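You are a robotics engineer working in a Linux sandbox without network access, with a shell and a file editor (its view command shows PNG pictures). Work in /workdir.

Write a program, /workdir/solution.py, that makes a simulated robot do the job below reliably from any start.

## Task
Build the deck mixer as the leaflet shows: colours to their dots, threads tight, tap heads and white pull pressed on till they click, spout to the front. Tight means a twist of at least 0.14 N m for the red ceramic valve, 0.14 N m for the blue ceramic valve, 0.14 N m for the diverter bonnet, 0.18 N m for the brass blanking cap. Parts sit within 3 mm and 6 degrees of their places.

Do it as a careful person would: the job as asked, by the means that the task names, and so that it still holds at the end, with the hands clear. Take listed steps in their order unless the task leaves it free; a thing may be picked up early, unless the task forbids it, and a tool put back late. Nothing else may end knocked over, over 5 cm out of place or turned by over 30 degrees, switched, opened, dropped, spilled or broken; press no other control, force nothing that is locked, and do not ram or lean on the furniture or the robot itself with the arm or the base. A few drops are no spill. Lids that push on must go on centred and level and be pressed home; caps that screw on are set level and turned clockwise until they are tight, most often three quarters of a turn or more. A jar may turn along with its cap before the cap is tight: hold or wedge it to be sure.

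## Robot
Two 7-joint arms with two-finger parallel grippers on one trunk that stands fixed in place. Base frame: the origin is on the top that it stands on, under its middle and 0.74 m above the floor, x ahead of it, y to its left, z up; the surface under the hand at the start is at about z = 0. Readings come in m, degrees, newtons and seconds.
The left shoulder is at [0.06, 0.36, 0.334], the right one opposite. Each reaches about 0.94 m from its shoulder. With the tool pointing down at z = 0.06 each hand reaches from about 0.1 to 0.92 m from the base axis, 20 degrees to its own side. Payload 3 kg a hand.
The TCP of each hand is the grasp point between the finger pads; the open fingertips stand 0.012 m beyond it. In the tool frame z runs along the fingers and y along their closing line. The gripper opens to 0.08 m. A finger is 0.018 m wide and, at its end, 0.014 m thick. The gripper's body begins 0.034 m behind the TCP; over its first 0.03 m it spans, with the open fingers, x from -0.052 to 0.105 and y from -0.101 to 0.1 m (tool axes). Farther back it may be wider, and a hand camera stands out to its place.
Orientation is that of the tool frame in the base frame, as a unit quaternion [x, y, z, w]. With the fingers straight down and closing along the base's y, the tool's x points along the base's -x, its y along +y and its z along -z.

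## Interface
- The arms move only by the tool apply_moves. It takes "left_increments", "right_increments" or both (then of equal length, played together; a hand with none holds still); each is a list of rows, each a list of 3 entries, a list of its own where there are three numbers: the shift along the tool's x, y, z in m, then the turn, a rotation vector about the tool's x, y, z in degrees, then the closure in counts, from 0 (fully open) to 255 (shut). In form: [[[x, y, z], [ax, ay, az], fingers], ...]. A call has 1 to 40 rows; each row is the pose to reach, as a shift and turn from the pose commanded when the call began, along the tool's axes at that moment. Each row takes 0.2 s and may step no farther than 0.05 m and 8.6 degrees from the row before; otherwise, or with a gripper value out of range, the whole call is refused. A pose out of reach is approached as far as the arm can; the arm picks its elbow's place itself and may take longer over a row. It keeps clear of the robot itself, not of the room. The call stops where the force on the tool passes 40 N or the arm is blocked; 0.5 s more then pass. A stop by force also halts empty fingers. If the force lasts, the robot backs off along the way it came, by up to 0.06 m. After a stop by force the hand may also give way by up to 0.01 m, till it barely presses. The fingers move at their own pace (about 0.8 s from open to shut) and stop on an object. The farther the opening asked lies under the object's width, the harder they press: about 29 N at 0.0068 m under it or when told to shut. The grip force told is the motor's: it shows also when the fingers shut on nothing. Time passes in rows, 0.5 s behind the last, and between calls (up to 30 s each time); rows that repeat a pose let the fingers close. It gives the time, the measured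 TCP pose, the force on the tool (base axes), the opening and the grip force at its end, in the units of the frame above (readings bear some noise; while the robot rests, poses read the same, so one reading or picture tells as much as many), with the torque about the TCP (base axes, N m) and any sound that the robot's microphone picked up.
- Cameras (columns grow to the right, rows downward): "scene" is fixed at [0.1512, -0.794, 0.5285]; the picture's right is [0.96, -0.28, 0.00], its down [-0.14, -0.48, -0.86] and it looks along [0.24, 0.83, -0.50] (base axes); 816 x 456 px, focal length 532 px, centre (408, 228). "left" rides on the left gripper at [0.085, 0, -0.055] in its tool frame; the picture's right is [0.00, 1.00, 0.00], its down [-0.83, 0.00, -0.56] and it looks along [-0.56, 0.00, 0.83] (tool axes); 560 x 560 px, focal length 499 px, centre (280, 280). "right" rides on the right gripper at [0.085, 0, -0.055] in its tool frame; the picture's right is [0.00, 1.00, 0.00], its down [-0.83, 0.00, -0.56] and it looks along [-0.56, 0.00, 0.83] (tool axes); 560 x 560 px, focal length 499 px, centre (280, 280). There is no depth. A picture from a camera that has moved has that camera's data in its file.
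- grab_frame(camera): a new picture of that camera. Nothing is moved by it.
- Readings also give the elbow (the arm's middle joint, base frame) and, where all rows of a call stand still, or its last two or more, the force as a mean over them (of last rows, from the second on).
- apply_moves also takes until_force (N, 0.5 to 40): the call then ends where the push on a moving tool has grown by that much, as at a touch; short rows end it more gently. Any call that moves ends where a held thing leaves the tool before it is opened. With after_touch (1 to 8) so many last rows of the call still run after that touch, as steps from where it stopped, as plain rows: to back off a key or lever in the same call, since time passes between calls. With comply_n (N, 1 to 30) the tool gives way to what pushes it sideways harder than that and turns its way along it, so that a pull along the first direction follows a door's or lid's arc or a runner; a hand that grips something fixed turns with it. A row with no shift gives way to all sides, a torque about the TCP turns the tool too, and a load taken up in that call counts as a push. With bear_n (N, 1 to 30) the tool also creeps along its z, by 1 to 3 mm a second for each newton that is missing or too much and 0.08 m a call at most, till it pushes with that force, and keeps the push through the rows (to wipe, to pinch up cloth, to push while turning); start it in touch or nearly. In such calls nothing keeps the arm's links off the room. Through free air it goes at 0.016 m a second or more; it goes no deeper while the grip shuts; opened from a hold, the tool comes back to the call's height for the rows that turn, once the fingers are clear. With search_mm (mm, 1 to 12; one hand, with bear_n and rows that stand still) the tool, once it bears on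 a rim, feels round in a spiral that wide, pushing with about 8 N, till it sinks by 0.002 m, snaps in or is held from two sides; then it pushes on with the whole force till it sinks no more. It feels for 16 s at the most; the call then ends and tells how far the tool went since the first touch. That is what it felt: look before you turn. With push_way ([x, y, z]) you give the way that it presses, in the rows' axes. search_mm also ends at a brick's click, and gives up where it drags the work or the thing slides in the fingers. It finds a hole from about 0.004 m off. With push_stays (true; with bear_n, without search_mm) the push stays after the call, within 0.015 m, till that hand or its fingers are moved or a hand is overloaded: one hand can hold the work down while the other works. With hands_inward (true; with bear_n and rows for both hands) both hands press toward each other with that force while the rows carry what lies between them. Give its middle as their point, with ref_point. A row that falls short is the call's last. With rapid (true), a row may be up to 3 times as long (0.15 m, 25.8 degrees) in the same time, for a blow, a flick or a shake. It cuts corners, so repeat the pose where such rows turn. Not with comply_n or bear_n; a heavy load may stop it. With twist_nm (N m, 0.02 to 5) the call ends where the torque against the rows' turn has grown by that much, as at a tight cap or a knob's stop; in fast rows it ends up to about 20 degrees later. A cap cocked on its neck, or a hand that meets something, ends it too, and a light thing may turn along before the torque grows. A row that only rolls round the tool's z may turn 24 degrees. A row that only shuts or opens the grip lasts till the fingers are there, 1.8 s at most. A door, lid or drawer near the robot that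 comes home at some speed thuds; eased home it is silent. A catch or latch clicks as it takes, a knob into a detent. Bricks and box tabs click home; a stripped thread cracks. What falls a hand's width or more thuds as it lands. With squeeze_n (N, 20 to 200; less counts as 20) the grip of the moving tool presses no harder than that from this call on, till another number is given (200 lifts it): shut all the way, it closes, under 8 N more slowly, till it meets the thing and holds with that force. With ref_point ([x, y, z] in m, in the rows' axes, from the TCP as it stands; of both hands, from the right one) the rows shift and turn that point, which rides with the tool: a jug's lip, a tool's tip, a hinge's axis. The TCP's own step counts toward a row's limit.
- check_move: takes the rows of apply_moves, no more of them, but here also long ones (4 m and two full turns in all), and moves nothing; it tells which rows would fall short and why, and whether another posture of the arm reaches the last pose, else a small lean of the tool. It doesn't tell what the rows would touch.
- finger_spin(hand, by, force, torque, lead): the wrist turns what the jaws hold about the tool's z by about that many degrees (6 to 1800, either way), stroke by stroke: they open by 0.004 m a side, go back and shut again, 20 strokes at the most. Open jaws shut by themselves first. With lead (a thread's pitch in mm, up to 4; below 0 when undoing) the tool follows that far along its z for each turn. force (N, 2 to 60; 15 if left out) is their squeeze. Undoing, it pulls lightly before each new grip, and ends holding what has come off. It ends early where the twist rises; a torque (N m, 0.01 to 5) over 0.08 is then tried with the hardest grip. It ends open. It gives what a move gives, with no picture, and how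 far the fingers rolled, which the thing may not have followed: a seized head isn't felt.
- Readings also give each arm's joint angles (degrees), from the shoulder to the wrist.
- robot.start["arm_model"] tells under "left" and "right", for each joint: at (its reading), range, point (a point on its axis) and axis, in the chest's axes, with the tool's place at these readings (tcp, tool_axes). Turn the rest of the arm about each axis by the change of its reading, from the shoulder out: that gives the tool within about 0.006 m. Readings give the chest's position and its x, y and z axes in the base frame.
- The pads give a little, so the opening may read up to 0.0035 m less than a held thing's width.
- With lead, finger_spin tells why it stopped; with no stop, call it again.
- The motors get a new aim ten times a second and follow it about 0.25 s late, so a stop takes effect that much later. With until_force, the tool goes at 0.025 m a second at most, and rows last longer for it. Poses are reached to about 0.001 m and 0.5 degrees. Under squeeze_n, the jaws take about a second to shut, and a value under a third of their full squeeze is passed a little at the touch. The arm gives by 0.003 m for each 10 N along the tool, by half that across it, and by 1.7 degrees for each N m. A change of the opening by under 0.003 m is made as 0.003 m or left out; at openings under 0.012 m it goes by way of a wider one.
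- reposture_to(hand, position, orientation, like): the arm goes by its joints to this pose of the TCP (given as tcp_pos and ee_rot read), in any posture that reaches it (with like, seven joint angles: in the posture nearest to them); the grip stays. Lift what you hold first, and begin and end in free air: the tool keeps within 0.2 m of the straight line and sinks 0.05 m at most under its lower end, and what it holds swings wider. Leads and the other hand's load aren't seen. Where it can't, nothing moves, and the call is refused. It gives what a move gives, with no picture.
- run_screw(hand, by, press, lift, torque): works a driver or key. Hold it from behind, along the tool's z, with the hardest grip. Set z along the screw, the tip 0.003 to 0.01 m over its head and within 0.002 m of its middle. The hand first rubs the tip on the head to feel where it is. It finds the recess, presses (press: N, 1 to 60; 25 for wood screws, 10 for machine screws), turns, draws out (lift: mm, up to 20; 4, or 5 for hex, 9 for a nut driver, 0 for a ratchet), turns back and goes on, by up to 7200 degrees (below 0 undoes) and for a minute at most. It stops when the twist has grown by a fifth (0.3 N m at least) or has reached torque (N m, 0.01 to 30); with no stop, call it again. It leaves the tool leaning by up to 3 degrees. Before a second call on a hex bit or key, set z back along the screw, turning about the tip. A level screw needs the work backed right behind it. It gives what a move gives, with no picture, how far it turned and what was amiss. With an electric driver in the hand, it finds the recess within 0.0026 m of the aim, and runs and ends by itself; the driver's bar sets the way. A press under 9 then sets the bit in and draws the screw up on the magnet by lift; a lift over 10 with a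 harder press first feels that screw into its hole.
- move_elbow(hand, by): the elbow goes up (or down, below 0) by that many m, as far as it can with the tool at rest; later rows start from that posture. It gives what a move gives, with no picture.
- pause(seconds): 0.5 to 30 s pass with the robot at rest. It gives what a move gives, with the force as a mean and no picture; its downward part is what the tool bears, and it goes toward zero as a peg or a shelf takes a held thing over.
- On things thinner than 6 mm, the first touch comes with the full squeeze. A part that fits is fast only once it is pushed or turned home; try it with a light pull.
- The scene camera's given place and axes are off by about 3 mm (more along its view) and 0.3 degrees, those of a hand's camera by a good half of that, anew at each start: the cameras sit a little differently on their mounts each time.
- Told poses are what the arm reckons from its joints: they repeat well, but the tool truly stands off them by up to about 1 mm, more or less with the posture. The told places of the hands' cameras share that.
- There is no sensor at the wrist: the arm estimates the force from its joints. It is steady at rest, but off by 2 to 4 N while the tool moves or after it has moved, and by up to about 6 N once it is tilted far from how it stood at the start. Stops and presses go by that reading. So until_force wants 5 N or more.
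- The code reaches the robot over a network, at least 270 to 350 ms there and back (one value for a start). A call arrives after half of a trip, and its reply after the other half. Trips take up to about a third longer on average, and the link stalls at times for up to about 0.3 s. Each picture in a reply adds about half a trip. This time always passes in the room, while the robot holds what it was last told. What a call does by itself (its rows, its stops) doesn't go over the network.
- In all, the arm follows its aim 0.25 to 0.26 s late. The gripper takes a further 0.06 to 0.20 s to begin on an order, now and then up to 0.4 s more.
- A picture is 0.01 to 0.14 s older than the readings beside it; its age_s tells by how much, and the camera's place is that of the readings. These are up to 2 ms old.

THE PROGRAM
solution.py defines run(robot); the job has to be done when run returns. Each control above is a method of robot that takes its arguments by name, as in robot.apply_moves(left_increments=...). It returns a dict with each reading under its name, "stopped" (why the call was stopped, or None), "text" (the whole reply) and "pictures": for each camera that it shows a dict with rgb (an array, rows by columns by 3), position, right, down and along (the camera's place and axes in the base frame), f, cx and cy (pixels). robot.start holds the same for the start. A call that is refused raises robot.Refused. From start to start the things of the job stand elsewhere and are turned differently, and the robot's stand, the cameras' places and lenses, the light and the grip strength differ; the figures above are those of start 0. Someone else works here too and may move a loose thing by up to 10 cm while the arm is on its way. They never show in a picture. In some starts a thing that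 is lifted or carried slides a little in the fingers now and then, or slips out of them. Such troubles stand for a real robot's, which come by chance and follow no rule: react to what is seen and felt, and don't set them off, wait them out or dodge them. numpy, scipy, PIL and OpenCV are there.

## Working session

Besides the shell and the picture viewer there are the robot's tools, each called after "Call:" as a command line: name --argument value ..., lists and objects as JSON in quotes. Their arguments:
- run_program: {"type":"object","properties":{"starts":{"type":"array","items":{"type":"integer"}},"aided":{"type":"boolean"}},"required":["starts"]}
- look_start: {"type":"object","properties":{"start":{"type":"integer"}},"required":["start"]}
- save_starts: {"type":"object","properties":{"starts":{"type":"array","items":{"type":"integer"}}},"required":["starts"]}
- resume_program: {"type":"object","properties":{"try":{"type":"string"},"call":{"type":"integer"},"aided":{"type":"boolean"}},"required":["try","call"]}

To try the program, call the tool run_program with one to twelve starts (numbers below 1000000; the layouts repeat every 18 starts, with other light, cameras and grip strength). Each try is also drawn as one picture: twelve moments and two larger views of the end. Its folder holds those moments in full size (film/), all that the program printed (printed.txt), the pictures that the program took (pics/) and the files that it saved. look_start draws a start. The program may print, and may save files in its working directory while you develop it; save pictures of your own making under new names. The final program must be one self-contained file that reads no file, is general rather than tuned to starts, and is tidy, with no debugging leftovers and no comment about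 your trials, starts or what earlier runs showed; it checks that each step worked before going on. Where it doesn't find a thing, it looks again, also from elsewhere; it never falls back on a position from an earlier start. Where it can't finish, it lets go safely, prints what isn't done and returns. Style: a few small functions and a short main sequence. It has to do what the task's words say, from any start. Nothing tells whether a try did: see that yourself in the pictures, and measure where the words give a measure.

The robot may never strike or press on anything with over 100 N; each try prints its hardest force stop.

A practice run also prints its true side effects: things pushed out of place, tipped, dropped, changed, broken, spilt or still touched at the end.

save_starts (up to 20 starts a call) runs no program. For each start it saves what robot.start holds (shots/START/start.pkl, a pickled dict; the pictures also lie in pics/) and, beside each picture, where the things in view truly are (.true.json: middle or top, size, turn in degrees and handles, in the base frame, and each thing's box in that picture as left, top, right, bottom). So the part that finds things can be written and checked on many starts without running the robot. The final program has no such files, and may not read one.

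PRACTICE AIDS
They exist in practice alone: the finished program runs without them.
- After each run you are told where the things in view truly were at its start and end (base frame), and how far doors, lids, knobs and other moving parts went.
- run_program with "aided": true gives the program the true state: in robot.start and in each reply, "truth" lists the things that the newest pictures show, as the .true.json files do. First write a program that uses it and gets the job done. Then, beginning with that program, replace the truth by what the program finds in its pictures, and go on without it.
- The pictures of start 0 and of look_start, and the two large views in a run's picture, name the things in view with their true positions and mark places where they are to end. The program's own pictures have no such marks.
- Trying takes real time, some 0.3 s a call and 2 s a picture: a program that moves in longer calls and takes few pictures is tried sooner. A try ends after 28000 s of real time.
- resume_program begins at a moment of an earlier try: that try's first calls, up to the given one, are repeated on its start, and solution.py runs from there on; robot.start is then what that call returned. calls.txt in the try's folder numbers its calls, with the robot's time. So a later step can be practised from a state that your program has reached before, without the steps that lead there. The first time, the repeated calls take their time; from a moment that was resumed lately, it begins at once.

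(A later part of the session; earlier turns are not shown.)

```bash
cd /workdir && ls runs | tail -1 && grep -v "^   plan" runs/022_start10/printed.txt | cut -c1-260 | head -230
```

```text
022_start10
found 14
TAKE black seat seal [0.287 0.08  0.006] tilt 0
   refine [0.287, 0.08, 0.011] 139.0 0 moved [0. 0. 0.]
      66 r apply {'until_force': 10} [0.2867 0.0793 0.0227] yaw 89.8 F [ 0.7 -0.1  1. ] Tz 0.19 w 0.0366 g 0.0  
      68 r apply {'squeeze_n': 30} [0.2867 0.0792 0.0227] yaw 89.8 F [ 0.8 -0.1  1.1] Tz 0.19 w 0.0213 g 28.4  
   held [0.288, 0.081, 0.071] 139.0 0 off [-0.     -0.0002  0.0002] tilt 0
   held [0.299, 0.005, 0.119] 34.0 0 off [-0.0002  0.     -0.0008] tilt 0
   note pre [('black seat seal', [0.299, 0.004, 0.061], [0.056, 0.066], 34.0, 0), ('chrome mixer body', [0.316, -0.095, 0.034], [0.006, 0.061], -90.0, 0)]
      84 r apply {'until_force': 8} [0.2983 0.006  0.0643] yaw -14.7 F [1.6 1.2 5. ] Tz 0.18 w 0.0213 g 28.7  
   note in [('black seat seal', [0.299, 0.006, 0.053], [0.047, 0.058], 35.0, 0), ('chrome mixer body', [0.316, -0.095, 0.034], [0.006, 0.061], -90.0, 0)]
   short by 0.0001
   AFTER {'name': 'black seat seal', 'centre': [0.299, 0.006, 0.041], 'size': [0.022, 0.022, 0.01], 'yaw': 35.0, 'tilt': 0, 'foot_top_z': [0.036, 0.046]} [0.2985 0.005  0.    ]
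TAKE black seat seal [ 0.227 -0.489  0.   ] tilt 0
   refine [0.227, -0.489, 0.005] 85.0 0 moved [0. 0. 0.]
      108 r apply {'until_force': 10} [ 0.2269 -0.4893  0.0172] yaw -44.9 F [ 2.2 -0.9  2.8] Tz 0.33 w 0.0363 g 0.0  
      110 r apply {'squeeze_n': 30} [ 0.2269 -0.4892  0.0172] yaw -44.6 F [ 1.7 -1.1  2.3] Tz 0.27 w 0.0213 g 28.6  
   held [0.255, -0.518, 0.049] 84.0 0 off [-0.0005 -0.0007  0.0001] tilt 0
   held [0.416, 0.101, 0.061] -141.0 0 off [ 0.0002 -0.0008 -0.0004] tilt 0
      130 r apply {'until_force': 6} [0.4145 0.0596 0.0232] yaw 90.0 F [-1.8  1.2  3.2] Tz 0.45 w 0.0213 g 29.6 stopped in row 7 (right hand): the force on the tool changed by as much as was asked; the  
   refine [0.415, 0.06, 0.011] -141.0 0 moved [0.0005 0.0001 0.    ]
TAKE black seat seal [0.415 0.06  0.006] tilt 0
   refine [0.415, 0.06, 0.011] -141.0 0 moved [0. 0. 0.]
      157 l apply {'until_force': 10} [0.4147 0.0603 0.0232] yaw -89.8 F [-0.2  1.  -0.6] Tz 0.03 w 0.0363 g 0.0  
      159 l apply {'squeeze_n': 30} [0.4147 0.0604 0.0233] yaw -89.8 F [-0.1  0.8 -0.5] Tz 0.03 w 0.021 g 29.2  
   held [0.415, 0.059, 0.07] -141.0 0 off [-0.0003 -0.0001  0.    ] tilt 0
   held [0.298, -0.194, 0.117] -51.0 0 off [0.     0.0005 0.0002] tilt 0
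   note pre [('black seat seal', [0.299, -0.195, 0.061], [0.056, 0.066], -51.0, 0), ('chrome mixer body', [0.316, -0.095, 0.034], [0.006, 0.061], -90.0, 0)]
      175 l apply {'until_force': 8} [ 0.2984 -0.1948  0.0652] yaw 0.3 F [3.3 1.3 1.5] Tz 0.14 w 0.021 g 28.7  
   note in [('black seat seal', [0.299, -0.195, 0.053], [0.048, 0.058], -51.0, 0), ('chrome mixer body', [0.316, -0.095, 0.034], [0.006, 0.061], -90.0, 0)]
   short by 0.0000
   AFTER {'name': 'black seat seal', 'centre': [0.299, -0.195, 0.041], 'size': [0.022, 0.022, 0.01], 'yaw': -52.0, 'tilt': 0, 'foot_top_z': [0.036, 0.046]} [ 0.2985 -0.195   0.    ]
TAKE red ceramic valve [ 0.255 -0.345  0.006] tilt 0
   refine [0.255, -0.345, 0.029] -90.0 0 moved [0. 0. 0.]
      197 l apply {'until_force': 10} [ 0.2544 -0.3451  0.0416] yaw -165.1 F [-0.1  1.  -0.7] Tz 0.13 w 0.0432 g 0.0  
      199 l apply {'squeeze_n': 30} [ 0.2551 -0.3451  0.0417] yaw -165.1 F [ 0.   1.  -0.5] Tz 0.01 w 0.0171 g 29.1  
   held [0.254, -0.345, 0.088] -90.0 1 off [-0.0005 -0.0002 -0.0003] tilt 1
   held [0.298, 0.006, 0.133] 45.0 1 off [0.0001 0.0001 0.0003] tilt 0
   note pre [('red ceramic valve', [0.298, 0.005, 0.079], [0.056, 0.101], 45.0, 1), ('chrome mixer body', [0.316, -0.095, 0.034], [0.006, 0.061], -90.0, 0)]
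      219 l apply {'until_force': 8} [0.2983 0.0054 0.0868] yaw -30.3 F [0.8 1.9 0.6] Tz 0.09 w 0.0171 g 29.0 stopped in row 5 (left hand): the force on the tool changed by as much as was asked; the c 
   note in [('red ceramic valve', [0.299, 0.005, 0.073], [0.051, 0.096], 45.0, 0), ('chrome mixer body', [0.316, -0.095, 0.034], [0.006, 0.061], -90.0, 0)]
   short by 0.0051
   note set [('red ceramic valve', [0.299, 0.005, 0.073], [0.051, 0.096], 46.0, 0), ('chrome mixer body', [0.316, -0.095, 0.034], [0.006, 0.061], -90.0, 0)]
      232 l apply {'until_force': 10} [0.2985 0.0048 0.0831] yaw 44.0 F [0.2 1.6 0.6] Tz 0.1 w 0.0252 g 0.0 stopped in row 7 (left hand): the force on the tool changed by as much as was asked; the c 
      234 l apply {'squeeze_n': 60} [0.2983 0.005  0.0831] yaw 44.0 F [-0.5  2.5  0.1] Tz 0.07 w 0.0171 g 29.4  
   note grip [('red ceramic valve', [0.299, 0.005, 0.073], [0.051, 0.096], 46.0, 0), ('chrome mixer body', [0.316, -0.095, 0.034], [0.006, 0.061], -90.0, 0)]
      238 l apply {'twist_nm': 0.16} [0.2983 0.0053 0.0829] yaw -6.3 F [-0.7  1.2 -0.2] Tz 0.16 w 0.0171 g 29.2 stopped in row 8 (left hand): the torque grew by the amount asked; the commanded pose is n 
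   note turn 50 [('red ceramic valve', [0.299, 0.005, 0.073], [0.051, 0.096], -5.0, 0), ('chrome mixer body', [0.316, -0.095, 0.034], [0.006, 0.061], -90.0, 0)]
        open Tz 0.14
      243 l apply {'squeeze_n': 60} [0.299  0.0053 0.0829] yaw 43.7 F [ 0.4  1.2 -0.4] Tz -0.08 w 0.0171 g 28.9  
      246 l apply {'twist_nm': 0.16} [0.299  0.005  0.0826] yaw -13.3 F [ 1.   0.8 -1.2] Tz 0.0 w 0.0171 g 28.9 stopped in row 8 (left hand): the torque grew by the amount asked; the commanded pose is n 
   note turn 57 [('red ceramic valve', [0.299, 0.005, 0.073], [0.05, 0.095], -45.0, 0), ('chrome mixer body', [0.316, -0.095, 0.034], [0.006, 0.061], -90.0, 0)]
        open Tz 0.02
      251 l apply {'squeeze_n': 60} [0.2991 0.0054 0.0827] yaw 43.8 F [-1.   1.4 -0.3] Tz -0.02 w 0.0171 g 28.6  
      255 l apply {'twist_nm': 0.16} [0.299  0.0047 0.0825] yaw -56.3 F [ 0.5  1.1 -0.9] Tz -0.04 w 0.0171 g 29.6  
   note turn 100 [('red ceramic valve', [0.299, 0.005, 0.073], [0.05, 0.095], -125.0, 0), ('chrome mixer body', [0.316, -0.095, 0.034], [0.006, 0.061], -90.0, 0)]
        open Tz 0.0
      261 l apply {'squeeze_n': 60} [0.2986 0.0051 0.0825] yaw 43.9 F [-1.1  2.8  0. ] Tz -0.02 w 0.0171 g 28.7  
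      266 l apply {'twist_nm': 0.16} [0.2986 0.005  0.0821] yaw -55.9 F [-0.3  0.3 -1. ] Tz -0.05 w 0.0171 g 28.9  
   note turn 100 [('red ceramic valve', [0.299, 0.005, 0.072], [0.05, 0.095], 160.0, 0), ('chrome mixer body', [0.316, -0.095, 0.034], [0.006, 0.061], -90.0, 0)]
        open Tz -0.05
      272 l apply {'squeeze_n': 60} [0.2989 0.0051 0.0822] yaw 43.8 F [0.7 4.2 0. ] Tz -0.01 w 0.0171 g 28.6  
      277 l apply {'twist_nm': 0.16} [0.2989 0.0051 0.0818] yaw -55.9 F [ 0.4  0.3 -1.6] Tz 0.05 w 0.0171 g 29.4  
   note turn 100 [('red ceramic valve', [0.299, 0.005, 0.072], [0.049, 0.094], 60.0, 0), ('chrome mixer body', [0.316, -0.095, 0.034], [0.006, 0.061], -90.0, 0)]
        open Tz -0.03
      283 l apply {'squeeze_n': 60} [0.2988 0.0052 0.0826] yaw 43.5 F [-1.6  3.4 -1.2] Tz -0.08 w 0.0168 g 28.3  
      286 l apply {'twist_nm': 0.16} [0.2988 0.005  0.0824] yaw -6.2 F [-0.8  2.1 -0.6] Tz -0.05 w 0.0168 g 28.7 stopped in row 8 (left hand): the torque grew by the amount asked; the commanded pose is n 
   note turn 50 [('red ceramic valve', [0.299, 0.005, 0.072], [0.049, 0.094], 10.0, 0), ('chrome mixer body', [0.316, -0.095, 0.034], [0.006, 0.061], -90.0, 0)]
        open Tz -0.05
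      291 l apply {'squeeze_n': 60} [0.2987 0.0049 0.0819] yaw 43.5 F [ 0.7  1.9 -0.2] Tz 0.05 w 0.0171 g 28.3  
      294 l apply {'twist_nm': 0.16} [0.2986 0.005  0.0816] yaw -56.3 F [-1.4  0.1 -0.5] Tz 0.01 w 0.0171 g 28.9  
   note turn 100 [('red ceramic valve', [0.299, 0.005, 0.071], [0.049, 0.094], -90.0, 0), ('chrome mixer body', [0.316, -0.095, 0.034], [0.006, 0.061], -90.0, 0)]
        open Tz -0.02
      300 l apply {'squeeze_n': 60} [0.2988 0.0051 0.0819] yaw 43.3 F [-0.5  2.1 -0.7] Tz -0.06 w 0.0171 g 29.3  
      304 l apply {'twist_nm': 0.16} [0.2986 0.0048 0.0817] yaw -56.5 F [ 0.2  1.6 -1.2] Tz -0.12 w 0.0171 g 28.5  
   note turn 100 [('red ceramic valve', [0.299, 0.005, 0.071], [0.048, 0.093], 171.0, 0), ('chrome mixer body', [0.316, -0.095, 0.034], [0.006, 0.061], -90.0, 0)]
        open Tz -0.1
      310 l apply {'squeeze_n': 60} [0.299  0.0055 0.082 ] yaw 43.1 F [ 0.7  1.3 -1.3] Tz -0.06 w 0.0171 g 28.8  
      315 l apply {'twist_nm': 0.16} [0.2989 0.005  0.0816] yaw -56.7 F [-0.1 -0.2 -0.6] Tz -0.1 w 0.0171 g 29.4  
   note turn 100 [('red ceramic valve', [0.299, 0.005, 0.07], [0.048, 0.093], 71.0, 0), ('chrome mixer body', [0.316, -0.095, 0.034], [0.006, 0.061], -90.0, 0)]
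        open Tz -0.08
      321 l apply {'squeeze_n': 60} [0.2987 0.0053 0.0821] yaw 42.9 F [-1.1  3.4  0.8] Tz 0.04 w 0.0168 g 29.1  
      325 l apply {'twist_nm': 0.16} [0.2987 0.0053 0.0818] yaw -57.0 F [ 0.6 -1.5 -1.5] Tz -0.1 w 0.0171 g 29.6  
   note turn 100 [('red ceramic valve', [0.298, 0.005, 0.07], [0.048, 0.093], -28.0, 0), ('chrome mixer body', [0.316, -0.095, 0.034], [0.006, 0.061], -90.0, 0)]
        open Tz -0.1
      331 l apply {'squeeze_n': 60} [0.2988 0.0054 0.0825] yaw 43.1 F [0.2 1.4 0.1] Tz -0.17 w 0.0171 g 29.7  
      333 l apply {'twist_nm': 0.16} [0.2988 0.0054 0.0825] yaw 31.6 F [ 0.2  1.6 -0.8] Tz 0.0 w 0.0171 g 28.6 stopped in row 3 (left hand): the torque grew by the amount asked; the commanded pose is n 
   note turn 11 [('red ceramic valve', [0.298, 0.005, 0.07], [0.047, 0.092], -39.0, 0), ('chrome mixer body', [0.316, -0.095, 0.034], [0.006, 0.061], -90.0, 0)]
        open Tz -0.02
      338 l apply {'squeeze_n': 60} [0.2988 0.0055 0.0823] yaw 43.1 F [1.  0.8 0. ] Tz 0.01 w 0.0171 g 28.6  
      344 l apply {'twist_nm': 0.15} [0.2989 0.0053 0.0821] yaw 3.1 F [0.4 1.  0.4] Tz -0.03 w 0.0171 g 28.8  
   note tight 0.15 40.0 [('red ceramic valve', [0.298, 0.005, 0.07], [0.047, 0.092], -79.0, 0), ('chrome mixer body', [0.316, -0.095, 0.034], [0.006, 0.061], -90.0, 0)]
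        open Tz -0.04
      349 l apply {'squeeze_n': 60} [0.2988 0.0053 0.0827] yaw 43.1 F [ 0.   1.  -0.9] Tz -0.11 w 0.0171 g 29.0  
      358 l apply {'twist_nm': 0.2} [0.2989 0.005  0.0825] yaw 2.7 F [ 0.7  1.1 -0.8] Tz -0.28 w 0.0171 g 29.1  
   note tight 0.20 40.3 [('red ceramic valve', [0.298, 0.005, 0.07], [0.047, 0.092], -119.0, 0), ('chrome mixer body', [0.316, -0.095, 0.034], [0.006, 0.061], -90.0, 0)]
        open Tz -0.31
      363 l apply {'squeeze_n': 60} [0.2988 0.0054 0.0821] yaw 43.2 F [ 1.   0.8 -1. ] Tz 0.02 w 0.0168 g 29.0  
      369 l apply {'twist_nm': 0.25} [0.2991 0.0053 0.0819] yaw 3.4 F [ 0.4  0.8 -0.9] Tz 0.0 w 0.0168 g 28.5  
   note tight 0.25 39.7 [('red ceramic valve', [0.298, 0.005, 0.069], [0.047, 0.092], -159.0, 0), ('chrome mixer body', [0.316, -0.095, 0.034], [0.006, 0.061], -90.0, 0)]
        open Tz -0.01
      374 l apply {'squeeze_n': 60} [0.299  0.0055 0.0826] yaw 42.9 F [ 0.6 -0.2 -0.8] Tz -0.06 w 0.0171 g 28.3  
      381 l apply {'twist_nm': 0.3} [0.2991 0.0052 0.0825] yaw 3.0 F [ 0.1  0.6 -1.9] Tz -0.09 w 0.0171 g 29.2  
   note tight 0.30 39.9 [('red ceramic valve', [0.298, 0.005, 0.069], [0.047, 0.092], 161.0, 0), ('chrome mixer body', [0.316, -0.095, 0.034], [0.006, 0.061], -90.0, 0)]
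        open Tz -0.1
      386 l apply {'squeeze_n': 60} [0.2989 0.0055 0.0821] yaw 42.9 F [ 0.9 -0.3 -0.7] Tz -0.02 w 0.0168 g 29.0  
   AFTER {'name': 'red ceramic valve', 'centre': [0.298, 0.005, 0.069], 'size': [0.031, 0.027, 0.045], 'yaw': 161.0, 'tilt': 0, 'foot_top_z': [0.047, 0.092]} [0.2985 0.005  0.    ]
TAKE blue ceramic valve [0.255 0.155 0.006] tilt 0
   refine [0.255, 0.155, 0.029] -90.0 0 moved [0. 0. 0.]
      407 l apply {'until_force': 10} [0.2554 0.1547 0.041 ] yaw 164.9 F [ 0.6  0.6 -0.7] Tz 0.22 w 0.0429 g 0.0  
      409 l apply {'squeeze_n': 30} [0.2554 0.1546 0.0411] yaw 164.9 F [ 0.6  0.5 -0.6] Tz 0.22 w 0.0171 g 29.0  
   held [0.255, 0.156, 0.088] -90.0 1 off [ 0.0001 -0.0005  0.0004] tilt 0
   held [0.298, -0.195, 0.134] 90.0 0 off [ 0.0002 -0.0002 -0.0005] tilt 0
   note pre [('blue ceramic valve', [0.298, -0.195, 0.078], [0.056, 0.101], 90.0, 0), ('chrome mixer body', [0.316, -0.095, 0.034], [0.006, 0.061], -90.0, 0)]
      432 l apply {'until_force': 8} [ 0.2985 -0.1946  0.0867] yaw -15.3 F [-0.4  0.3 -4. ] Tz -0.01 w 0.0171 g 29.1 stopped in row 4 (left hand): the force on the tool changed by as much as was asked; the c 
   note in [('blue ceramic valve', [0.299, -0.195, 0.073], [0.051, 0.096], 86.0, 0), ('chrome mixer body', [0.315, -0.095, 0.034], [0.006, 0.061], -90.0, 0)]
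   short by 0.0057
   note set [('blue ceramic valve', [0.299, -0.195, 0.073], [0.051, 0.096], 86.0, 0), ('chrome mixer body', [0.315, -0.095, 0.034], [0.006, 0.061], -90.0, 0)]
      445 l apply {'until_force': 10} [ 0.299  -0.1955  0.0832] yaw 28.0 F [1.3 0.3 2.3] Tz 0.09 w 0.0252 g 0.5  
      447 l apply {'squeeze_n': 60} [ 0.2989 -0.1952  0.0832] yaw 28.0 F [-0.2  2.6  4. ] Tz 0.06 w 0.0171 g 28.5  
   note grip [('blue ceramic valve', [0.299, -0.195, 0.073], [0.051, 0.096], 86.0, 0), ('chrome mixer body', [0.315, -0.095, 0.034], [0.006, 0.061], -90.0, 0)]
      450 l apply {'twist_nm': 0.16} [ 0.299  -0.1945  0.0828] yaw -71.9 F [0.  1.3 2.1] Tz -0.01 w 0.0171 g 29.1  
   note turn 100 [('blue ceramic valve', [0.299, -0.195, 0.073], [0.05, 0.095], -14.0, 0), ('chrome mixer body', [0.315, -0.095, 0.034], [0.006, 0.061], -90.0, 0)]
        open Tz 0.06
      456 l apply {'squeeze_n': 60} [ 0.2993 -0.1945  0.0835] yaw 28.4 F [0.4 4.6 4.2] Tz -0.12 w 0.0171 g 28.7  
      461 l apply {'twist_nm': 0.16} [ 0.2989 -0.1955  0.0828] yaw -71.8 F [-0.2  1.2  3.4] Tz -0.03 w 0.0171 g 29.4  
   note turn 100 [('blue ceramic valve', [0.299, -0.195, 0.073], [0.05, 0.095], -39.0, 0), ('chrome mixer body', [0.315, -0.095, 0.034], [0.006, 0.061], -90.0, 0)]
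        open Tz 0.02
      467 l apply {'squeeze_n': 60} [ 0.2991 -0.1946  0.083 ] yaw 28.5 F [1.  3.9 4. ] Tz -0.1 w 0.0171 g 28.8  
      472 l apply {'twist_nm': 0.16} [ 0.2985 -0.1956  0.0827] yaw -71.3 F [1.  1.3 1.9] Tz -0.08 w 0.0168 g 29.6  
   note turn 100 [('blue ceramic valve', [0.298, -0.195, 0.073], [0.05, 0.095], -66.0, 0), ('chrome mixer body', [0.315, -0.095, 0.034], [0.006, 0.061], -90.0, 0)]
        open Tz -0.07
      477 l apply {'squeeze_n': 60} [ 0.2989 -0.1948  0.0828] yaw 28.2 F [0.4 1.9 2.8] Tz -0.12 w 0.0171 g 29.4  
      481 l apply {'twist_nm': 0.16} [ 0.2989 -0.1954  0.0825] yaw -41.0 F [ 1.6  1.6 -1.5] Tz -0.03 w 0.0171 g 28.5 stopped in row 10 (left hand): the torque grew by the amount asked; the commanded pose is  
   note turn 69 [('blue ceramic valve', [0.298, -0.195, 0.073], [0.05, 0.095], -67.0, 0), ('chrome mixer body', [0.315, -0.095, 0.034], [0.006, 0.061], -90.0, 0)]
        open Tz -0.07
      486 l apply {'squeeze_n': 60} [ 0.2988 -0.1949  0.0827] yaw 27.8 F [-0.9  2.8 -1.3] Tz -0.04 w 0.0171 g 28.7  
      490 l apply {'twist_nm': 0.16} [ 0.2986 -0.1953  0.0822] yaw -72.2 F [ 0.5  1.2 -0.5] Tz -0.15 w 0.0171 g 29.3  
   note turn 100 [('blue ceramic valve', [0.298, -0.195, 0.072], [0.05, 0.095], -142.0, 0), ('chrome mixer body', [0.315, -0.095, 0.034], [0.006, 0.061], -90.0, 0)]
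        open Tz -0.11
      495 l apply {'squeeze_n': 60} [ 0.2986 -0.195   0.0826] yaw 28.0 F [-1.2  2.6 -1.6] Tz -0.16 w 0.0171 g 29.5  
      496 l apply {'twist_nm': 0.16} [ 0.2986 -0.195   0.0825] yaw 23.7 F [ 0.5  1.7 -0.1] Tz -0.01 w 0.0171 g 29.1 stopped in row 2 (left hand): the torque grew by the amount asked; the commanded pose is n 
   note turn 4 [('blue ceramic valve', [0.298, -0.195, 0.072], [0.05, 0.095], -131.0, 0), ('chrome mixer body', [0.315, -0.095, 0.034], [0.006, 0.061], -90.0, 0)]
        open Tz -0.06
      501 l apply {'squeeze_n': 60} [ 0.2986 -0.195   0.0826] yaw 27.8 F [-0.1  1.5 -1. ] Tz -0.09 w 0.0171 g 29.0  
      510 l apply {'twist_nm': 0.15} [ 0.2987 -0.1952  0.0824] yaw -12.1 F [1.3 0.5 0.1] Tz 0.06 w 0.0171 g 28.9  
   note tight 0.15 39.8 [('blue ceramic valve', [0.298, -0.195, 0.072], [0.05, 0.095], -171.0, 0), ('chrome mixer body', [0.315, -0.095, 0.034], [0.006, 0.061], -90.0, 0)]
        open Tz 0.03
      515 l apply {'squeeze_n': 60} [ 0.2986 -0.1949  0.0825] yaw 27.8 F [ 0.7  2.3 -1.6] Tz -0.07 w 0.0171 g 28.4  
      522 l apply {'twist_nm': 0.2} [ 0.2987 -0.1952  0.0823] yaw -11.9 F [ 0.9  1.6 -1.4] Tz -0.07 w 0.0171 g 29.4  
   note tight 0.20 39.7 [('blue ceramic valve', [0.298, -0.195, 0.072], [0.05, 0.095], 158.0, 0), ('chrome mixer body', [0.315, -0.095, 0.034], [0.006, 0.061], -90.0, 0)]
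        open Tz -0.08
      527 l apply {'squeeze_n': 60} [ 0.2985 -0.1949  0.0823] yaw 27.5 F [-0.2  0.4 -1.1] Tz -0.05 w 0.0171 g 29.6  
      534 l apply {'twist_nm': 0.25} [ 0.2985 -0.1951  0.0821] yaw -12.5 F [-0.2  0.5 -1.5] Tz -0.13 w 0.0171 g 28.9  
   note tight 0.25 40.1 [('blue ceramic valve', [0.298, -0.195, 0.072], [0.05, 0.095], 126.0, 0), ('chrome mixer body', [0.315, -0.095, 0.034], [0.006, 0.061], -90.0, 0)]
        open Tz -0.14
      539 l apply {'squeeze_n': 60} [ 0.2986 -0.1949  0.0822] yaw 27.7 F [-0.5  2.7 -1.2] Tz -0.05 w 0.0171 g 29.1  
      546 l apply {'twist_nm': 0.3} [ 0.2987 -0.1949  0.0817] yaw -12.2 F [ 1.5  0.8 -1.1] Tz -0.07 w 0.0171 g 28.9  
   note tight 0.30 39.8 [('blue ceramic valve', [0.298, -0.195, 0.072], [0.049, 0.094], 98.0, 0), ('chrome mixer body', [0.315, -0.095, 0.034], [0.006, 0.061], -90.0, 0)]
        open Tz 0.01
      552 l apply {'squeeze_n': 60} [ 0.2985 -0.1949  0.0825] yaw 27.4 F [-0.5  1.1 -1.8] Tz -0.1 w 0.0171 g 28.8  
   AFTER {'name': 'blue ceramic valve', 'centre': [0.298, -0.195, 0.072], 'size': [0.031, 0.027, 0.045], 'yaw': 97.0, 'tilt': 0, 'foot_top_z': [0.049, 0.094]} [ 0.2985 -0.195   0.    ]
TAKE diverter piston [ 0.397 -0.011  0.006] tilt 0
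   refine [0.397, -0.011, 0.028] 161.0 0 moved [0. 0. 0.]
      565 l apply {'until_force': 10} [ 0.3972 -0.0116  0.0395] yaw 14.9 F [ 0.3  1.7 -1.2] Tz 0.06 w 0.03 g 0.0  
      567 l apply {'squeeze_n': 30} [ 0.3972 -0.0116  0.0395] yaw 14.9 F [ 0.3  1.6 -1.3] Tz 0.07 w 0.0081 g 29.0  
   held [0.396, -0.011, 0.088] 161.0 0 off [ 0.0003 -0.0008  0.0003] tilt 0
   held [0.341, -0.059, 0.123] 146.0 0 off [-0.0008  0.     -0.0005] tilt 0
   note pre [('diverter piston', [0.338, -0.058, 0.08], [0.058, 0.101], 146.0, 0), ('chrome mixer body', [0.315, -0.095, 0.034], [0.006, 0.061], -90.0, 0)]
      582 l apply {'until_force': 8} [ 0.3394 -0.0592  0.0692] yaw 0.0 F [0.5 1.8 2.2] Tz 0.1 w 0.0081 g 29.6  
   note in [('diverter piston', [0.339, -0.059, 0.057], [0.036, 0.079], 146.0, 0), ('chrome mixer body', [0.315, -0.095, 0.034], [0.006, 0.061], -90.0, 0)]
   short by -0.0001
   AFTER {'name': 'diverter piston', 'centre': [0.339, -0.059, 0.057], 'size': [0.016, 0.016, 0.043], 'yaw': 146.0, 'tilt': 0, 'foot_top_z': [0.036, 0.079]} [ 0.3395 -0.059   0.    ]
TAKE green check valve [ 0.412 -0.201  0.006] tilt 0
   refine [0.412, -0.201, 0.018] 79.0 0 moved [0. 0. 0.]
      598 l apply {'until_force': 10} [ 0.4117 -0.2015  0.0341] yaw -60.4 F [ 0.3  0.7 -1.5] Tz -0.09 w 0.0282 g 0.0  
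      600 l apply {'squeeze_n': 30} [ 0.4117 -0.2015  0.0343] yaw -60.4 F [ 0.1  0.9 -1.4] Tz -0.08 w 0.0135 g 28.9  
   held [0.412, -0.2, 0.078] 80.0 0 off [-0.0005 -0.     -0.0007] tilt 0
   held [0.34, -0.131, 0.116] 125.0 0 off [0.0002 0.0002 0.0009] tilt 0
   note pre [('green check valve', [0.339, -0.131, 0.071], [0.059, 0.083], 125.0, 0), ('chrome mixer body', [0.315, -0.095, 0.034], [0.006, 0.061], -90.0, 0)]
      616 l apply {'until_force': 8} [ 0.3398 -0.131   0.0666] yaw -15.3 F [ 0.2  1.6 -0.8] Tz 0.17 w 0.0135 g 28.8  
   note in [('green check valve', [0.34, -0.131, 0.051], [0.039, 0.063], 124.0, 0), ('chrome mixer body', [0.315, -0.095, 0.034], [0.006, 0.061], -90.0, 0)]
   short by -0.0013
   AFTER {'name': 'green check valve', 'centre': [0.34, -0.131, 0.048], 'size': [0.015, 0.015, 0.024], 'yaw': 125.0, 'tilt': 0, 'foot_top_z': [0.036, 0.06]} [ 0.3395 -0.131   0.    ]
TAKE diverter bonnet [0.407 0.316 0.   ] tilt 0
   refine [0.407, 0.316, 0.008] 164.0 0 moved [0. 0. 0.]
      633 l apply {'until_force': 10} [0.4072 0.3165 0.0164] yaw -14.9 F [-1.2  0.2 -0.8] Tz 0.06 w 0.0504 g 0.0  
      634 l apply {'squeeze_n': 30} [0.4071 0.3165 0.0164] yaw -14.9 F [-1.3  0.5 -0.8] Tz 0.07 w 0.0354 g 28.7  
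   held [0.407, 0.316, 0.068] 164.0 0 off [-0.0002  0.0003  0.0004] tilt 0
   held [0.34, -0.058, 0.121] 179.0 0 off [-0.0001  0.0005 -0.0004] tilt 0
   note pre [('diverter bonnet', [0.339, -0.059, 0.091], [0.083, 0.099], 179.0, 0), ('chrome mixer body', [0.315, -0.095, 0.034], [0.006, 0.061], -90.0, 0)]
      652 l apply {'until_force': 8} [ 0.3393 -0.0589  0.0652] yaw -0.2 F [ 0.1  0.  -0.5] Tz 0.0 w 0.0354 g 28.6 stopped in row 23 (left hand): the force on the tool changed by as much as was asked; the  
   note in [('diverter piston', [0.339, -0.059, 0.057], [0.036, 0.079], 146.0, 0), ('chrome mixer body', [0.315, -0.095, 0.034], [0.006, 0.061], -90.0, 0)]
   short by 0.0008
   note set [('diverter piston', [0.339, -0.059, 0.057], [0.036, 0.079], 146.0, 0), ('chrome mixer body', [0.315, -0.095, 0.034], [0.006, 0.061], -90.0, 0)]
      674 r apply {'until_force': 10} [ 0.3393 -0.0593  0.0643] yaw 91.9 F [-0.2  3.1  1.2] Tz 0.18 w 0.0423 g 0.0  
      676 r apply {'squeeze_n': 60} [ 0.3395 -0.0593  0.0644] yaw 91.9 F [2.  3.1 1.6] Tz 0.16 w 0.0354 g 29.6  
   note grip [('diverter piston', [0.339, -0.059, 0.057], [0.036, 0.079], 146.0, 0), ('chrome mixer body', [0.315, -0.095, 0.034], [0.006, 0.061], -90.0, 0)]
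      681 r apply {'twist_nm': 0.16} [ 0.3391 -0.0586  0.0642] yaw -7.6 F [-0.6  5.5  0.4] Tz 0.11 w 0.0354 g 29.4  
   note turn 100 [('diverter piston', [0.339, -0.059, 0.057], [0.036, 0.079], 146.0, 0), ('chrome mixer body', [0.315, -0.095, 0.034], [0.006, 0.061], -90.0, 0)]
        open Tz 0.09
      687 r apply {'squeeze_n': 60} [ 0.3399 -0.0597  0.0643] yaw 91.8 F [3.3 0.6 0.7] Tz 0.07 w 0.0345 g 29.0  
      689 r apply {'twist_nm': 0.16} [ 0.3395 -0.0597  0.0642] yaw 64.5 F [1.1 1.3 0.7] Tz 0.11 w 0.0345 g 29.4 stopped in row 5 (right hand): the torque grew by the amount asked; the commanded pose is  
   note turn 27 [('diverter piston', [0.339, -0.059, 0.057], [0.036, 0.079], 146.0, 0), ('chrome mixer body', [0.315, -0.095, 0.034], [0.006, 0.061], -90.0, 0)]
        open Tz 0.06
      694 r apply {'squeeze_n': 60} [ 0.3398 -0.0595  0.0644] yaw 91.6 F [4.4 1.1 0.2] Tz 0.23 w 0.0348 g 29.5  
      697 r apply {'twist_nm': 0.16} [ 0.3394 -0.0588  0.0641] yaw -8.3 F [2.1 7.6 2.5] Tz -0.1 w 0.0345 g 29.3  
   note turn 100 [('diverter piston', [0.339, -0.059, 0.057], [0.036, 0.079], 146.0, 0), ('chrome mixer body', [0.315, -0.095, 0.034], [0.006, 0.061], -90.0, 0)]
        open Tz -0.08
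      703 r apply {'squeeze_n': 60} [ 0.3399 -0.0598  0.0641] yaw 91.5 F [2.  4.1 1.6] Tz 0.12 w 0.0348 g 29.0  
      706 r apply {'twist_nm': 0.16} [ 0.3392 -0.0589  0.0637] yaw -8.6 F [0.4 5.6 0.1] Tz 0.12 w 0.0348 g 28.9  
   note turn 100 [('diverter piston', [0.34, -0.059, 0.057], [0.036, 0.079], 146.0, 0), ('chrome mixer body', [0.315, -0.095, 0.034], [0.006, 0.061], -90.0, 0)]
        open Tz 0.16
      712 r apply {'squeeze_n': 60} [ 0.34   -0.0596  0.0646] yaw 91.8 F [-2.   3.1  2.3] Tz 0.1 w 0.0354 g 29.5  
      715 r apply {'twist_nm': 0.16} [ 0.3395 -0.0594  0.0646] yaw 29.4 F [-1.4  2.9  1.5] Tz 0.16 w 0.0354 g 29.0 stopped in row 9 (right hand): the torque grew by the amount asked; the commanded pose is  
   note turn 62 [('diverter piston', [0.34, -0.059, 0.057], [0.036, 0.079], 146.0, 0), ('chrome mixer body', [0.315, -0.095, 0.034], [0.006, 0.061], -90.0, 0)]
        open Tz 0.17
      720 r apply {'squeeze_n': 60} [ 0.34   -0.0594  0.0645] yaw 91.9 F [2.9 2.7 0.5] Tz 0.06 w 0.0354 g 28.9  
      723 r apply {'twist_nm': 0.16} [ 0.3398 -0.0594  0.0643] yaw 49.8 F [0.2 2.6 1.3] Tz 0.15 w 0.0354 g 28.7 stopped in row 7 (right hand): the torque grew by the amount asked; the commanded pose is  
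   note turn 42 [('diverter piston', [0.34, -0.059, 0.057], [0.036, 0.079], 146.0, 0), ('chrome mixer body', [0.315, -0.095, 0.034], [0.006, 0.061], -90.0, 0)]
        open Tz 0.12
      728 r apply {'squeeze_n': 60} [ 0.3401 -0.0595  0.0641] yaw 91.9 F [1.  2.2 1.9] Tz 0.05 w 0.0345 g 28.7  
      730 r apply {'twist_nm': 0.16} [ 0.34   -0.0594  0.064 ] yaw 70.2 F [1.8 3.6 1.3] Tz 0.26 w 0.0345 g 29.2 stopped in row 4 (right hand): the torque grew by the amount asked; the commanded pose is  
   note turn 22 [('diverter piston', [0.34, -0.059, 0.057], [0.036, 0.079], 146.0, 0), ('chrome mixer body', [0.315, -0.095, 0.034], [0.006, 0.061], -90.0, 0)]
        open Tz 0.26
      734 r apply {'squeeze_n': 60} [ 0.3401 -0.0595  0.0638] yaw 91.9 F [2.6 2.4 0.7] Tz 0.23 w 0.0351 g 28.9  
      740 r apply {'twist_nm': 0.15} [ 0.3399 -0.0595  0.0637] yaw 52.0 F [ 0.7  2.6 -0.4] Tz 0.06 w 0.0351 g 28.9  
   note tight 0.15 40.0 [('diverter piston', [0.34, -0.059, 0.057], [0.036, 0.079], 146.0, 0), ('chrome mixer body', [0.315, -0.095, 0.034], [0.006, 0.061], -90.0, 0)]
        open Tz 0.05
      746 r apply {'squeeze_n': 60} [ 0.3398 -0.0595  0.0644] yaw 91.9 F [0.1 4.  1.4] Tz -0.05 w 0.0345 g 28.6  
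      747 r apply {'twist_nm': 0.2} [ 0.3398 -0.0595  0.0644] yaw 87.6 F [ 0.7  3.7 -1.1] Tz 0.07 w 0.0345 g 28.8 stopped in row 4 (right hand): the torque grew by the amount asked; the commanded pose is  
```

```bash
cd /workdir && grep -v "^   plan" runs/022_start10/printed.txt | sed -n '231,400p' | grep -v "open Tz\|squeeze_n': 60" | sed "s/, ('chrome mixer body'/ B/; s/stopped in row/STOP/" | cut -c1-210
```

```text
   note tight 0.20 4.4 [('diverter piston', [0.34, -0.059, 0.057], [0.036, 0.079], 146.0, 0) B, [0.315, -0.095, 0.034], [0.006, 0.061], -90.0, 0)]
      759 r apply {'twist_nm': 0.25} [ 0.3396 -0.0595  0.0641] yaw 52.5 F [ 0.6  2.2 -1.2] Tz 0.01 w 0.0348 g 29.1  
   note tight 0.25 39.6 [('diverter piston', [0.34, -0.059, 0.057], [0.036, 0.079], 146.0, 0) B, [0.315, -0.095, 0.034], [0.006, 0.061], -90.0, 0)]
      771 r apply {'twist_nm': 0.3} [ 0.3398 -0.0593  0.0652] yaw 52.0 F [2.8 0.2 0.1] Tz 0.05 w 0.0354 g 28.8  
   note tight 0.30 39.8 [('diverter piston', [0.34, -0.059, 0.057], [0.036, 0.079], 146.0, 0) B, [0.315, -0.095, 0.034], [0.006, 0.061], -90.0, 0)]
   AFTER {'name': 'diverter bonnet', 'centre': [0.34, -0.059, 0.054], 'size': [0.036, 0.036, 0.016], 'yaw': -39.0, 'tilt': 0, 'foot_top_z': [0.046, 0.062]} [ 0.3395 -0.059   0.    ]
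TAKE brass blanking cap [ 0.447 -0.286  0.006] tilt 0
   refine [0.447, -0.286, 0.017] -54.0 0 moved [0. 0. 0.]
      803 l apply {'until_force': 10} [ 0.4471 -0.2863  0.0257] yaw -134.8 F [-0.4  0.6  0.3] Tz 0.07 w 0.0483 g 0.0  
      804 l apply {'squeeze_n': 30} [ 0.4471 -0.2863  0.0259] yaw -134.8 F [-0.1  0.7  0.4] Tz 0.07 w 0.033 g 29.1  
   held [0.447, -0.286, 0.076] -54.0 1 off [-0.0005  0.0006  0.0005] tilt 1
   held [0.339, -0.131, 0.125] 36.0 0 off [ 0.0004 -0.0002 -0.001 ] tilt 0
   note pre [('brass blanking cap', [0.34, -0.131, 0.074], [0.064, 0.085], 36.0, 0) B, [0.315, -0.095, 0.034], [0.006, 0.061], -90.0, 0)]
      821 l apply {'until_force': 8} [ 0.3396 -0.1307  0.0674] yaw -45.0 F [ 0.1 -0.7 -0.7] Tz 0.13 w 0.033 g 28.9 STOP 12 (left hand): the force on the tool changed by as much as was asked; the  
   note in [('brass blanking cap', [0.34, -0.131, 0.058], [0.047, 0.068], 35.0, 0) B, [0.315, -0.095, 0.034], [0.006, 0.061], -90.0, 0)]
   short by -0.0000
   note set [('brass blanking cap', [0.34, -0.131, 0.058], [0.047, 0.068], 35.0, 0) B, [0.315, -0.095, 0.034], [0.006, 0.061], -90.0, 0)]
      836 l apply {'until_force': 10} [ 0.3397 -0.1314  0.0681] yaw 12.1 F [ 0.1  1.1 -1.7] Tz 0.12 w 0.0408 g 0.1  
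   note grip [('brass blanking cap', [0.34, -0.131, 0.058], [0.047, 0.068], 35.0, 0) B, [0.315, -0.095, 0.034], [0.006, 0.061], -90.0, 0)]
      842 l apply {'twist_nm': 0.16} [ 0.3402 -0.1305  0.0676] yaw -87.9 F [3.5 1.3 0.3] Tz -0.08 w 0.0333 g 29.1  
   note turn 100 [('brass blanking cap', [0.34, -0.131, 0.057], [0.047, 0.068], -65.0, 0) B, [0.315, -0.095, 0.034], [0.006, 0.061], -90.0, 0)]
      852 l apply {'twist_nm': 0.16} [ 0.3402 -0.1302  0.0675] yaw -88.1 F [ 4.3  3.3 -0.2] Tz -0.01 w 0.0327 g 28.9  
   note turn 100 [('brass blanking cap', [0.34, -0.131, 0.057], [0.046, 0.068], -165.0, 0) B, [0.315, -0.095, 0.034], [0.006, 0.061], -90.0, 0)]
      862 l apply {'twist_nm': 0.16} [ 0.3401 -0.1306  0.0673] yaw -88.1 F [ 4.4  2.  -1.8] Tz -0.14 w 0.0333 g 29.1  
   note turn 100 [('brass blanking cap', [0.34, -0.131, 0.057], [0.046, 0.067], 95.0, 0) B, [0.315, -0.095, 0.034], [0.006, 0.061], -90.0, 0)]
      872 l apply {'twist_nm': 0.16} [ 0.3402 -0.1307  0.0677] yaw -88.1 F [ 4.   3.  -1.4] Tz -0.08 w 0.033 g 29.3  
   note turn 100 [('brass blanking cap', [0.34, -0.131, 0.056], [0.046, 0.067], -6.0, 0) B, [0.315, -0.095, 0.034], [0.006, 0.061], -90.0, 0)]
      882 l apply {'twist_nm': 0.16} [ 0.34   -0.1306  0.0672] yaw -87.4 F [ 2.7  2.6 -1.2] Tz -0.02 w 0.033 g 28.7  
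   note turn 100 [('brass blanking cap', [0.34, -0.131, 0.056], [0.045, 0.066], -106.0, 0) B, [0.315, -0.095, 0.034], [0.006, 0.061], -90.0, 0)]
      892 l apply {'twist_nm': 0.16} [ 0.3397 -0.1307  0.0672] yaw -87.1 F [ 3.1  2.1 -1. ] Tz 0.0 w 0.0333 g 28.6  
   note turn 100 [('brass blanking cap', [0.34, -0.131, 0.055], [0.045, 0.066], 154.0, 0) B, [0.315, -0.095, 0.034], [0.006, 0.061], -90.0, 0)]
      899 l apply {'twist_nm': 0.16} [ 0.3391 -0.1314  0.068 ] yaw -0.8 F [ 0.6  0.6 -0.2] Tz -0.14 w 0.033 g 28.8 STOP 3 (left hand): the torque grew by the amount asked; the commanded pose is n 
   note turn 14 [('brass blanking cap', [0.34, -0.131, 0.055], [0.045, 0.066], 140.0, 0) B, [0.315, -0.095, 0.034], [0.006, 0.061], -90.0, 0)]
      910 l apply {'twist_nm': 0.15} [ 0.3392 -0.1302  0.0679] yaw -27.3 F [0.6 4.2 0.4] Tz 0.02 w 0.033 g 29.3  
   note tight 0.15 40.2 [('brass blanking cap', [0.34, -0.131, 0.055], [0.045, 0.066], 101.0, 0) B, [0.315, -0.095, 0.034], [0.006, 0.061], -90.0, 0)]
      918 l apply {'twist_nm': 0.2} [ 0.3389 -0.1309  0.0683] yaw 1.3 F [ 0.6  2.5 -0.3] Tz 0.04 w 0.033 g 29.3 STOP 9 (left hand): the torque grew by the amount asked; the commanded pose is n 
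   note tight 0.20 11.7 [('brass blanking cap', [0.34, -0.131, 0.055], [0.045, 0.066], 89.0, 0) B, [0.315, -0.095, 0.034], [0.006, 0.061], -90.0, 0)]
      930 l apply {'twist_nm': 0.25} [ 0.3393 -0.1304  0.0678] yaw -26.7 F [-1.2  3.4 -1. ] Tz 0.03 w 0.0327 g 29.2  
   note tight 0.25 39.6 [('brass blanking cap', [0.34, -0.131, 0.055], [0.044, 0.065], 49.0, 0) B, [0.315, -0.095, 0.034], [0.006, 0.061], -90.0, 0)]
      943 l apply {'twist_nm': 0.3} [ 0.3391 -0.1303  0.0676] yaw -27.3 F [ 0.4  4.2 -0.7] Tz -0.04 w 0.033 g 29.1  
   note tight 0.30 40.0 [('brass blanking cap', [0.34, -0.131, 0.055], [0.044, 0.065], 9.0, 0) B, [0.315, -0.095, 0.034], [0.006, 0.061], -90.0, 0)]
   AFTER {'name': 'brass blanking cap', 'centre': [0.34, -0.131, 0.055], 'size': [0.034, 0.034, 0.021], 'yaw': 9.0, 'tilt': 0, 'foot_top_z': [0.044, 0.065]} [ 0.3395 -0.131   0.    ]
TAKE chrome shroud [0.174 0.128 0.   ] tilt 0
   refine [0.174, 0.128, 0.019] -45.0 0 moved [0. 0. 0.]
      972 r apply {'until_force': 10} [0.1743 0.128  0.0339] yaw 75.0 F [1.2 3.4 2.3] Tz 0.19 w 0.0597 g 0.0  
      974 r apply {'squeeze_n': 30} [0.1742 0.128  0.034 ] yaw 75.0 F [1.  3.5 2.1] Tz 0.18 w 0.0456 g 29.0  
   held [0.174, 0.128, 0.077] -45.0 0 off [-0.0002 -0.0003 -0.0001] tilt 0
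   held [0.297, 0.005, 0.119] -120.0 0 off [ 0.0002 -0.0001  0.0001] tilt 0
   note pre [('chrome shroud', [0.298, 0.005, 0.114], [0.095, 0.132], -120.0, 0) B, [0.315, -0.095, 0.034], [0.006, 0.061], -90.0, 0)]
      995 r apply {'until_force': 8} [0.2972 0.0051 0.07  ] yaw -0.1 F [0.2 2.  3. ] Tz 0.09 w 0.0456 g 29.0 STOP 38 (right hand): the force on the tool changed by as much as was asked; the 
   note in [('red ceramic valve', [0.298, 0.005, 0.069], [0.047, 0.092], 161.0, 0) B, [0.315, -0.095, 0.034], [0.006, 0.061], -90.0, 0)]
   short by -0.0000
   AFTER {'name': 'chrome shroud', 'centre': [0.297, 0.005, 0.055], 'size': [0.046, 0.046, 0.037], 'yaw': -120.0, 'tilt': 0, 'foot_top_z': [0.036, 0.073]} [0.2975 0.005  0.    ]
TAKE chrome shroud [ 0.414 -0.508  0.   ] tilt 0
   refine [0.414, -0.508, 0.019] 18.0 0 moved [0. 0. 0.]
      1016 r apply {'until_force': 10} [ 0.4141 -0.5084  0.0334] yaw 60.0 F [ 1.   3.3 -0.8] Tz 0.03 w 0.0597 g 0.1  
      1018 r apply {'squeeze_n': 30} [ 0.4142 -0.5083  0.0333] yaw 60.0 F [ 2.   2.1 -0.5] Tz -0.01 w 0.0447 g 29.1  
   held [0.413, -0.508, 0.078] 18.0 0 off [ 0.0007 -0.0003 -0.0004] tilt 0
   held [0.416, -0.301, 0.089] -102.0 0 off [-0.0012  0.0002  0.0003] tilt 0
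      1038 r apply {'until_force': 6} [ 0.4158 -0.3001  0.0392] yaw -59.6 F [-0.5  2.7  0. ] Tz 0.21 w 0.0447 g 28.8 STOP 8 (right hand): the force on the tool changed by as much as was asked; the  
   refine [0.416, -0.3, 0.025] -102.0 0 moved [-0.      0.0006 -0.    ]
TAKE chrome shroud [ 0.416 -0.3    0.006] tilt 0
   refine [0.416, -0.3, 0.025] -102.0 0 moved [0. 0. 0.]
      1065 l apply {'until_force': 10} [ 0.4154 -0.3001  0.039 ] yaw -75.0 F [ 0.2  0.6 -1. ] Tz 0.05 w 0.0603 g 0.0  
      1066 l apply {'squeeze_n': 30} [ 0.4155 -0.3001  0.0392] yaw -75.0 F [ 0.   0.7 -0.9] Tz 0.05 w 0.0456 g 29.0  
   held [0.416, -0.3, 0.084] -102.0 0 off [ 0.     -0.0005 -0.    ] tilt 0
   held [0.298, -0.195, 0.119] -42.0 0 off [-0.0009  0.0006 -0.0003] tilt 0
   note pre [('chrome shroud', [0.297, -0.195, 0.113], [0.095, 0.132], -42.0, 0) B, [0.315, -0.095, 0.034], [0.006, 0.061], -90.0, 0)]
      1088 l apply {'until_force': 8} [ 0.2971 -0.1952  0.0704] yaw -15.1 F [ 1.2 -0.5 -1.1] Tz 0.07 w 0.0456 g 28.7 STOP 38 (left hand): the force on the tool changed by as much as was asked; the  
   note in [('blue ceramic valve', [0.298, -0.195, 0.072], [0.049, 0.094], 97.0, 0) B, [0.315, -0.095, 0.034], [0.006, 0.061], -90.0, 0)]
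   short by 0.0015
   AFTER {'name': 'chrome shroud', 'centre': [0.297, -0.195, 0.056], 'size': [0.046, 0.046, 0.037], 'yaw': -42.0, 'tilt': 0, 'foot_top_z': [0.037, 0.074]} [ 0.2975 -0.195   0.    ]
TAKE red tap head [0.33  0.19  0.006] tilt 0
   refine [0.33, 0.19, 0.019] -90.0 0 moved [0. 0. 0.]
      1113 r apply {'until_force': 10} [0.3294 0.1895 0.0283] yaw 30.1 F [0.8 4.8 1.9] Tz 0.4 w 0.0537 g 0.0  
      1114 r apply {'squeeze_n': 30} [0.3294 0.1896 0.0285] yaw 30.1 F [1.  5.  1.8] Tz 0.39 w 0.0408 g 28.8  
   held [0.331, 0.19, 0.078] -90.0 0 off [-0.0002 -0.      0.0002] tilt 0
   held [0.297, 0.005, 0.148] -120.0 0 off [ 0.0001  0.     -0.0009] tilt 0
   note pre [('red tap head', [0.297, 0.005, 0.107], [0.094, 0.12], -120.0, 0) B, [0.315, -0.095, 0.034], [0.006, 0.061], -90.0, 0)]
      1130 r apply {'until_force': 8} [0.297  0.0052 0.1063] yaw -0.1 F [ 1.8  5.  -0.8] Tz 0.16 w 0.0408 g 28.8 STOP 10 (right hand): the force on the tool changed by as much as was asked; the 
   note in [('red tap head', [0.298, 0.005, 0.097], [0.083, 0.111], -121.0, 1) B, [0.315, -0.095, 0.034], [0.006, 0.061], -90.0, 0)]
   short by 0.0145
      1133 r apply {'bear_n': 10} [0.2973 0.0055 0.1055] yaw -0.2 F [-1.1  2.3  9.5] Tz 0.1 w 0.0408 g 28.9  
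   note press 10 [('red tap head', [0.298, 0.005, 0.096], [0.083, 0.11], -121.0, 1) B, [0.315, -0.095, 0.034], [0.006, 0.061], -90.0, 0)]
      1136 r apply {'bear_n': 15} [0.2973 0.0056 0.1054] yaw -0.2 F [-2.   0.8 14.4] Tz 0.09 w 0.0408 g 28.7  
   note press 15 [('red tap head', [0.298, 0.005, 0.096], [0.082, 0.11], -121.0, 1) B, [0.315, -0.095, 0.034], [0.006, 0.061], -90.0, 0)]
      1139 r apply {'bear_n': 20} [0.2975 0.0053 0.1012] yaw -0.2 F [-0.6 -2.8 18.3] Tz 0.13 w 0.0408 g 28.9  heard: snap
   note press 20 [('red tap head', [0.298, 0.005, 0.092], [0.078, 0.105], -121.0, 1) B, [0.315, -0.095, 0.033], [0.006, 0.061], -90.0, 0)]
      1142 r apply {'bear_n': 25} [0.2978 0.0057 0.0998] yaw -0.2 F [-1.8 -3.1 23.9] Tz 0.16 w 0.0408 g 28.1  
   note press 25 [('red tap head', [0.298, 0.005, 0.092], [0.079, 0.105], -122.0, 0) B, [0.315, -0.095, 0.033], [0.006, 0.061], -90.0, 0)]
      1145 r apply {'bear_n': 30} [0.2981 0.0057 0.0989] yaw -0.3 F [-2.5 -4.9 30.8] Tz 0.13 w 0.0408 g 28.2  
   note press 30 [('red tap head', [0.299, 0.006, 0.092], [0.079, 0.105], -123.0, 0) B, [0.315, -0.094, 0.033], [0.006, 0.061], -90.0, 0)]
   AFTER {'name': 'red tap head', 'centre': [0.298, 0.006, 0.092], 'size': [0.042, 0.042, 0.026], 'yaw': -123.0, 'tilt': 0, 'foot_top_z': [0.079, 0.105]} [0.2975 0.005  0.    ]
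TAKE blue tap head [ 0.255 -0.415  0.006] tilt 0
   refine [0.255, -0.415, 0.019] -90.0 0 moved [0. 0. 0.]
      1181 r apply {'until_force': 10} [ 0.2545 -0.4156  0.0278] yaw 150.1 F [0.5 2.5 2.9] Tz 0.26 w 0.0537 g 0.1  
      1182 r apply {'squeeze_n': 30} [ 0.2546 -0.4156  0.0278] yaw 150.1 F [1.4 0.9 1.8] Tz 0.29 w 0.0408 g 29.1  
   held [0.254, -0.415, 0.055] -90.0 0 off [-0.001   0.0013  0.0005] tilt 0
Traceback (most recent call last):
  File "solution.py", line 325, in call
    reply = getattr(self.robot, control)(**arguments)
Refused: it found no way there; nothing moved

During handling of the above exception, another exception occurred:

Traceback (most recent call last):
  File "solution.py", line 884, in run
    for step in STEPS: fit(eyes, step)
                       ~~~^^^^^^^^^^^^
  File "solution.py", line 872, in fit
    put_down(eyes, arm, held)
    ~~~~~~~~^^^^^^^^^^^^^^^^^
  File "solution.py", line 675, in put_down
    option = reach(eyes.bench, resting_options(eyes.bench, arm, held))
  File "solution.py", line 601, in reach
    arm.go(plan.posture)
    ~~~~~~^^^^^^^^^^^^^^
  File "solution.py", line 474, in go
    self.travel(goal)
    ~~~~~~~~~~~^^^^^^
  File "solution.py", line 459, in travel
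    reply = self.call('reposture_to', hand=self.hand, position=p[0].tolist(), like=q.tolist(),
  File "solution.py", line 822, in call
    rep = _call(self, control, **a)
  File "solution.py", line 327, in call
    raise Trouble(f'{control} was refused: {refusal}')
<run_path>.Trouble: reposture_to was refused: it found no way there; nothing moved
```

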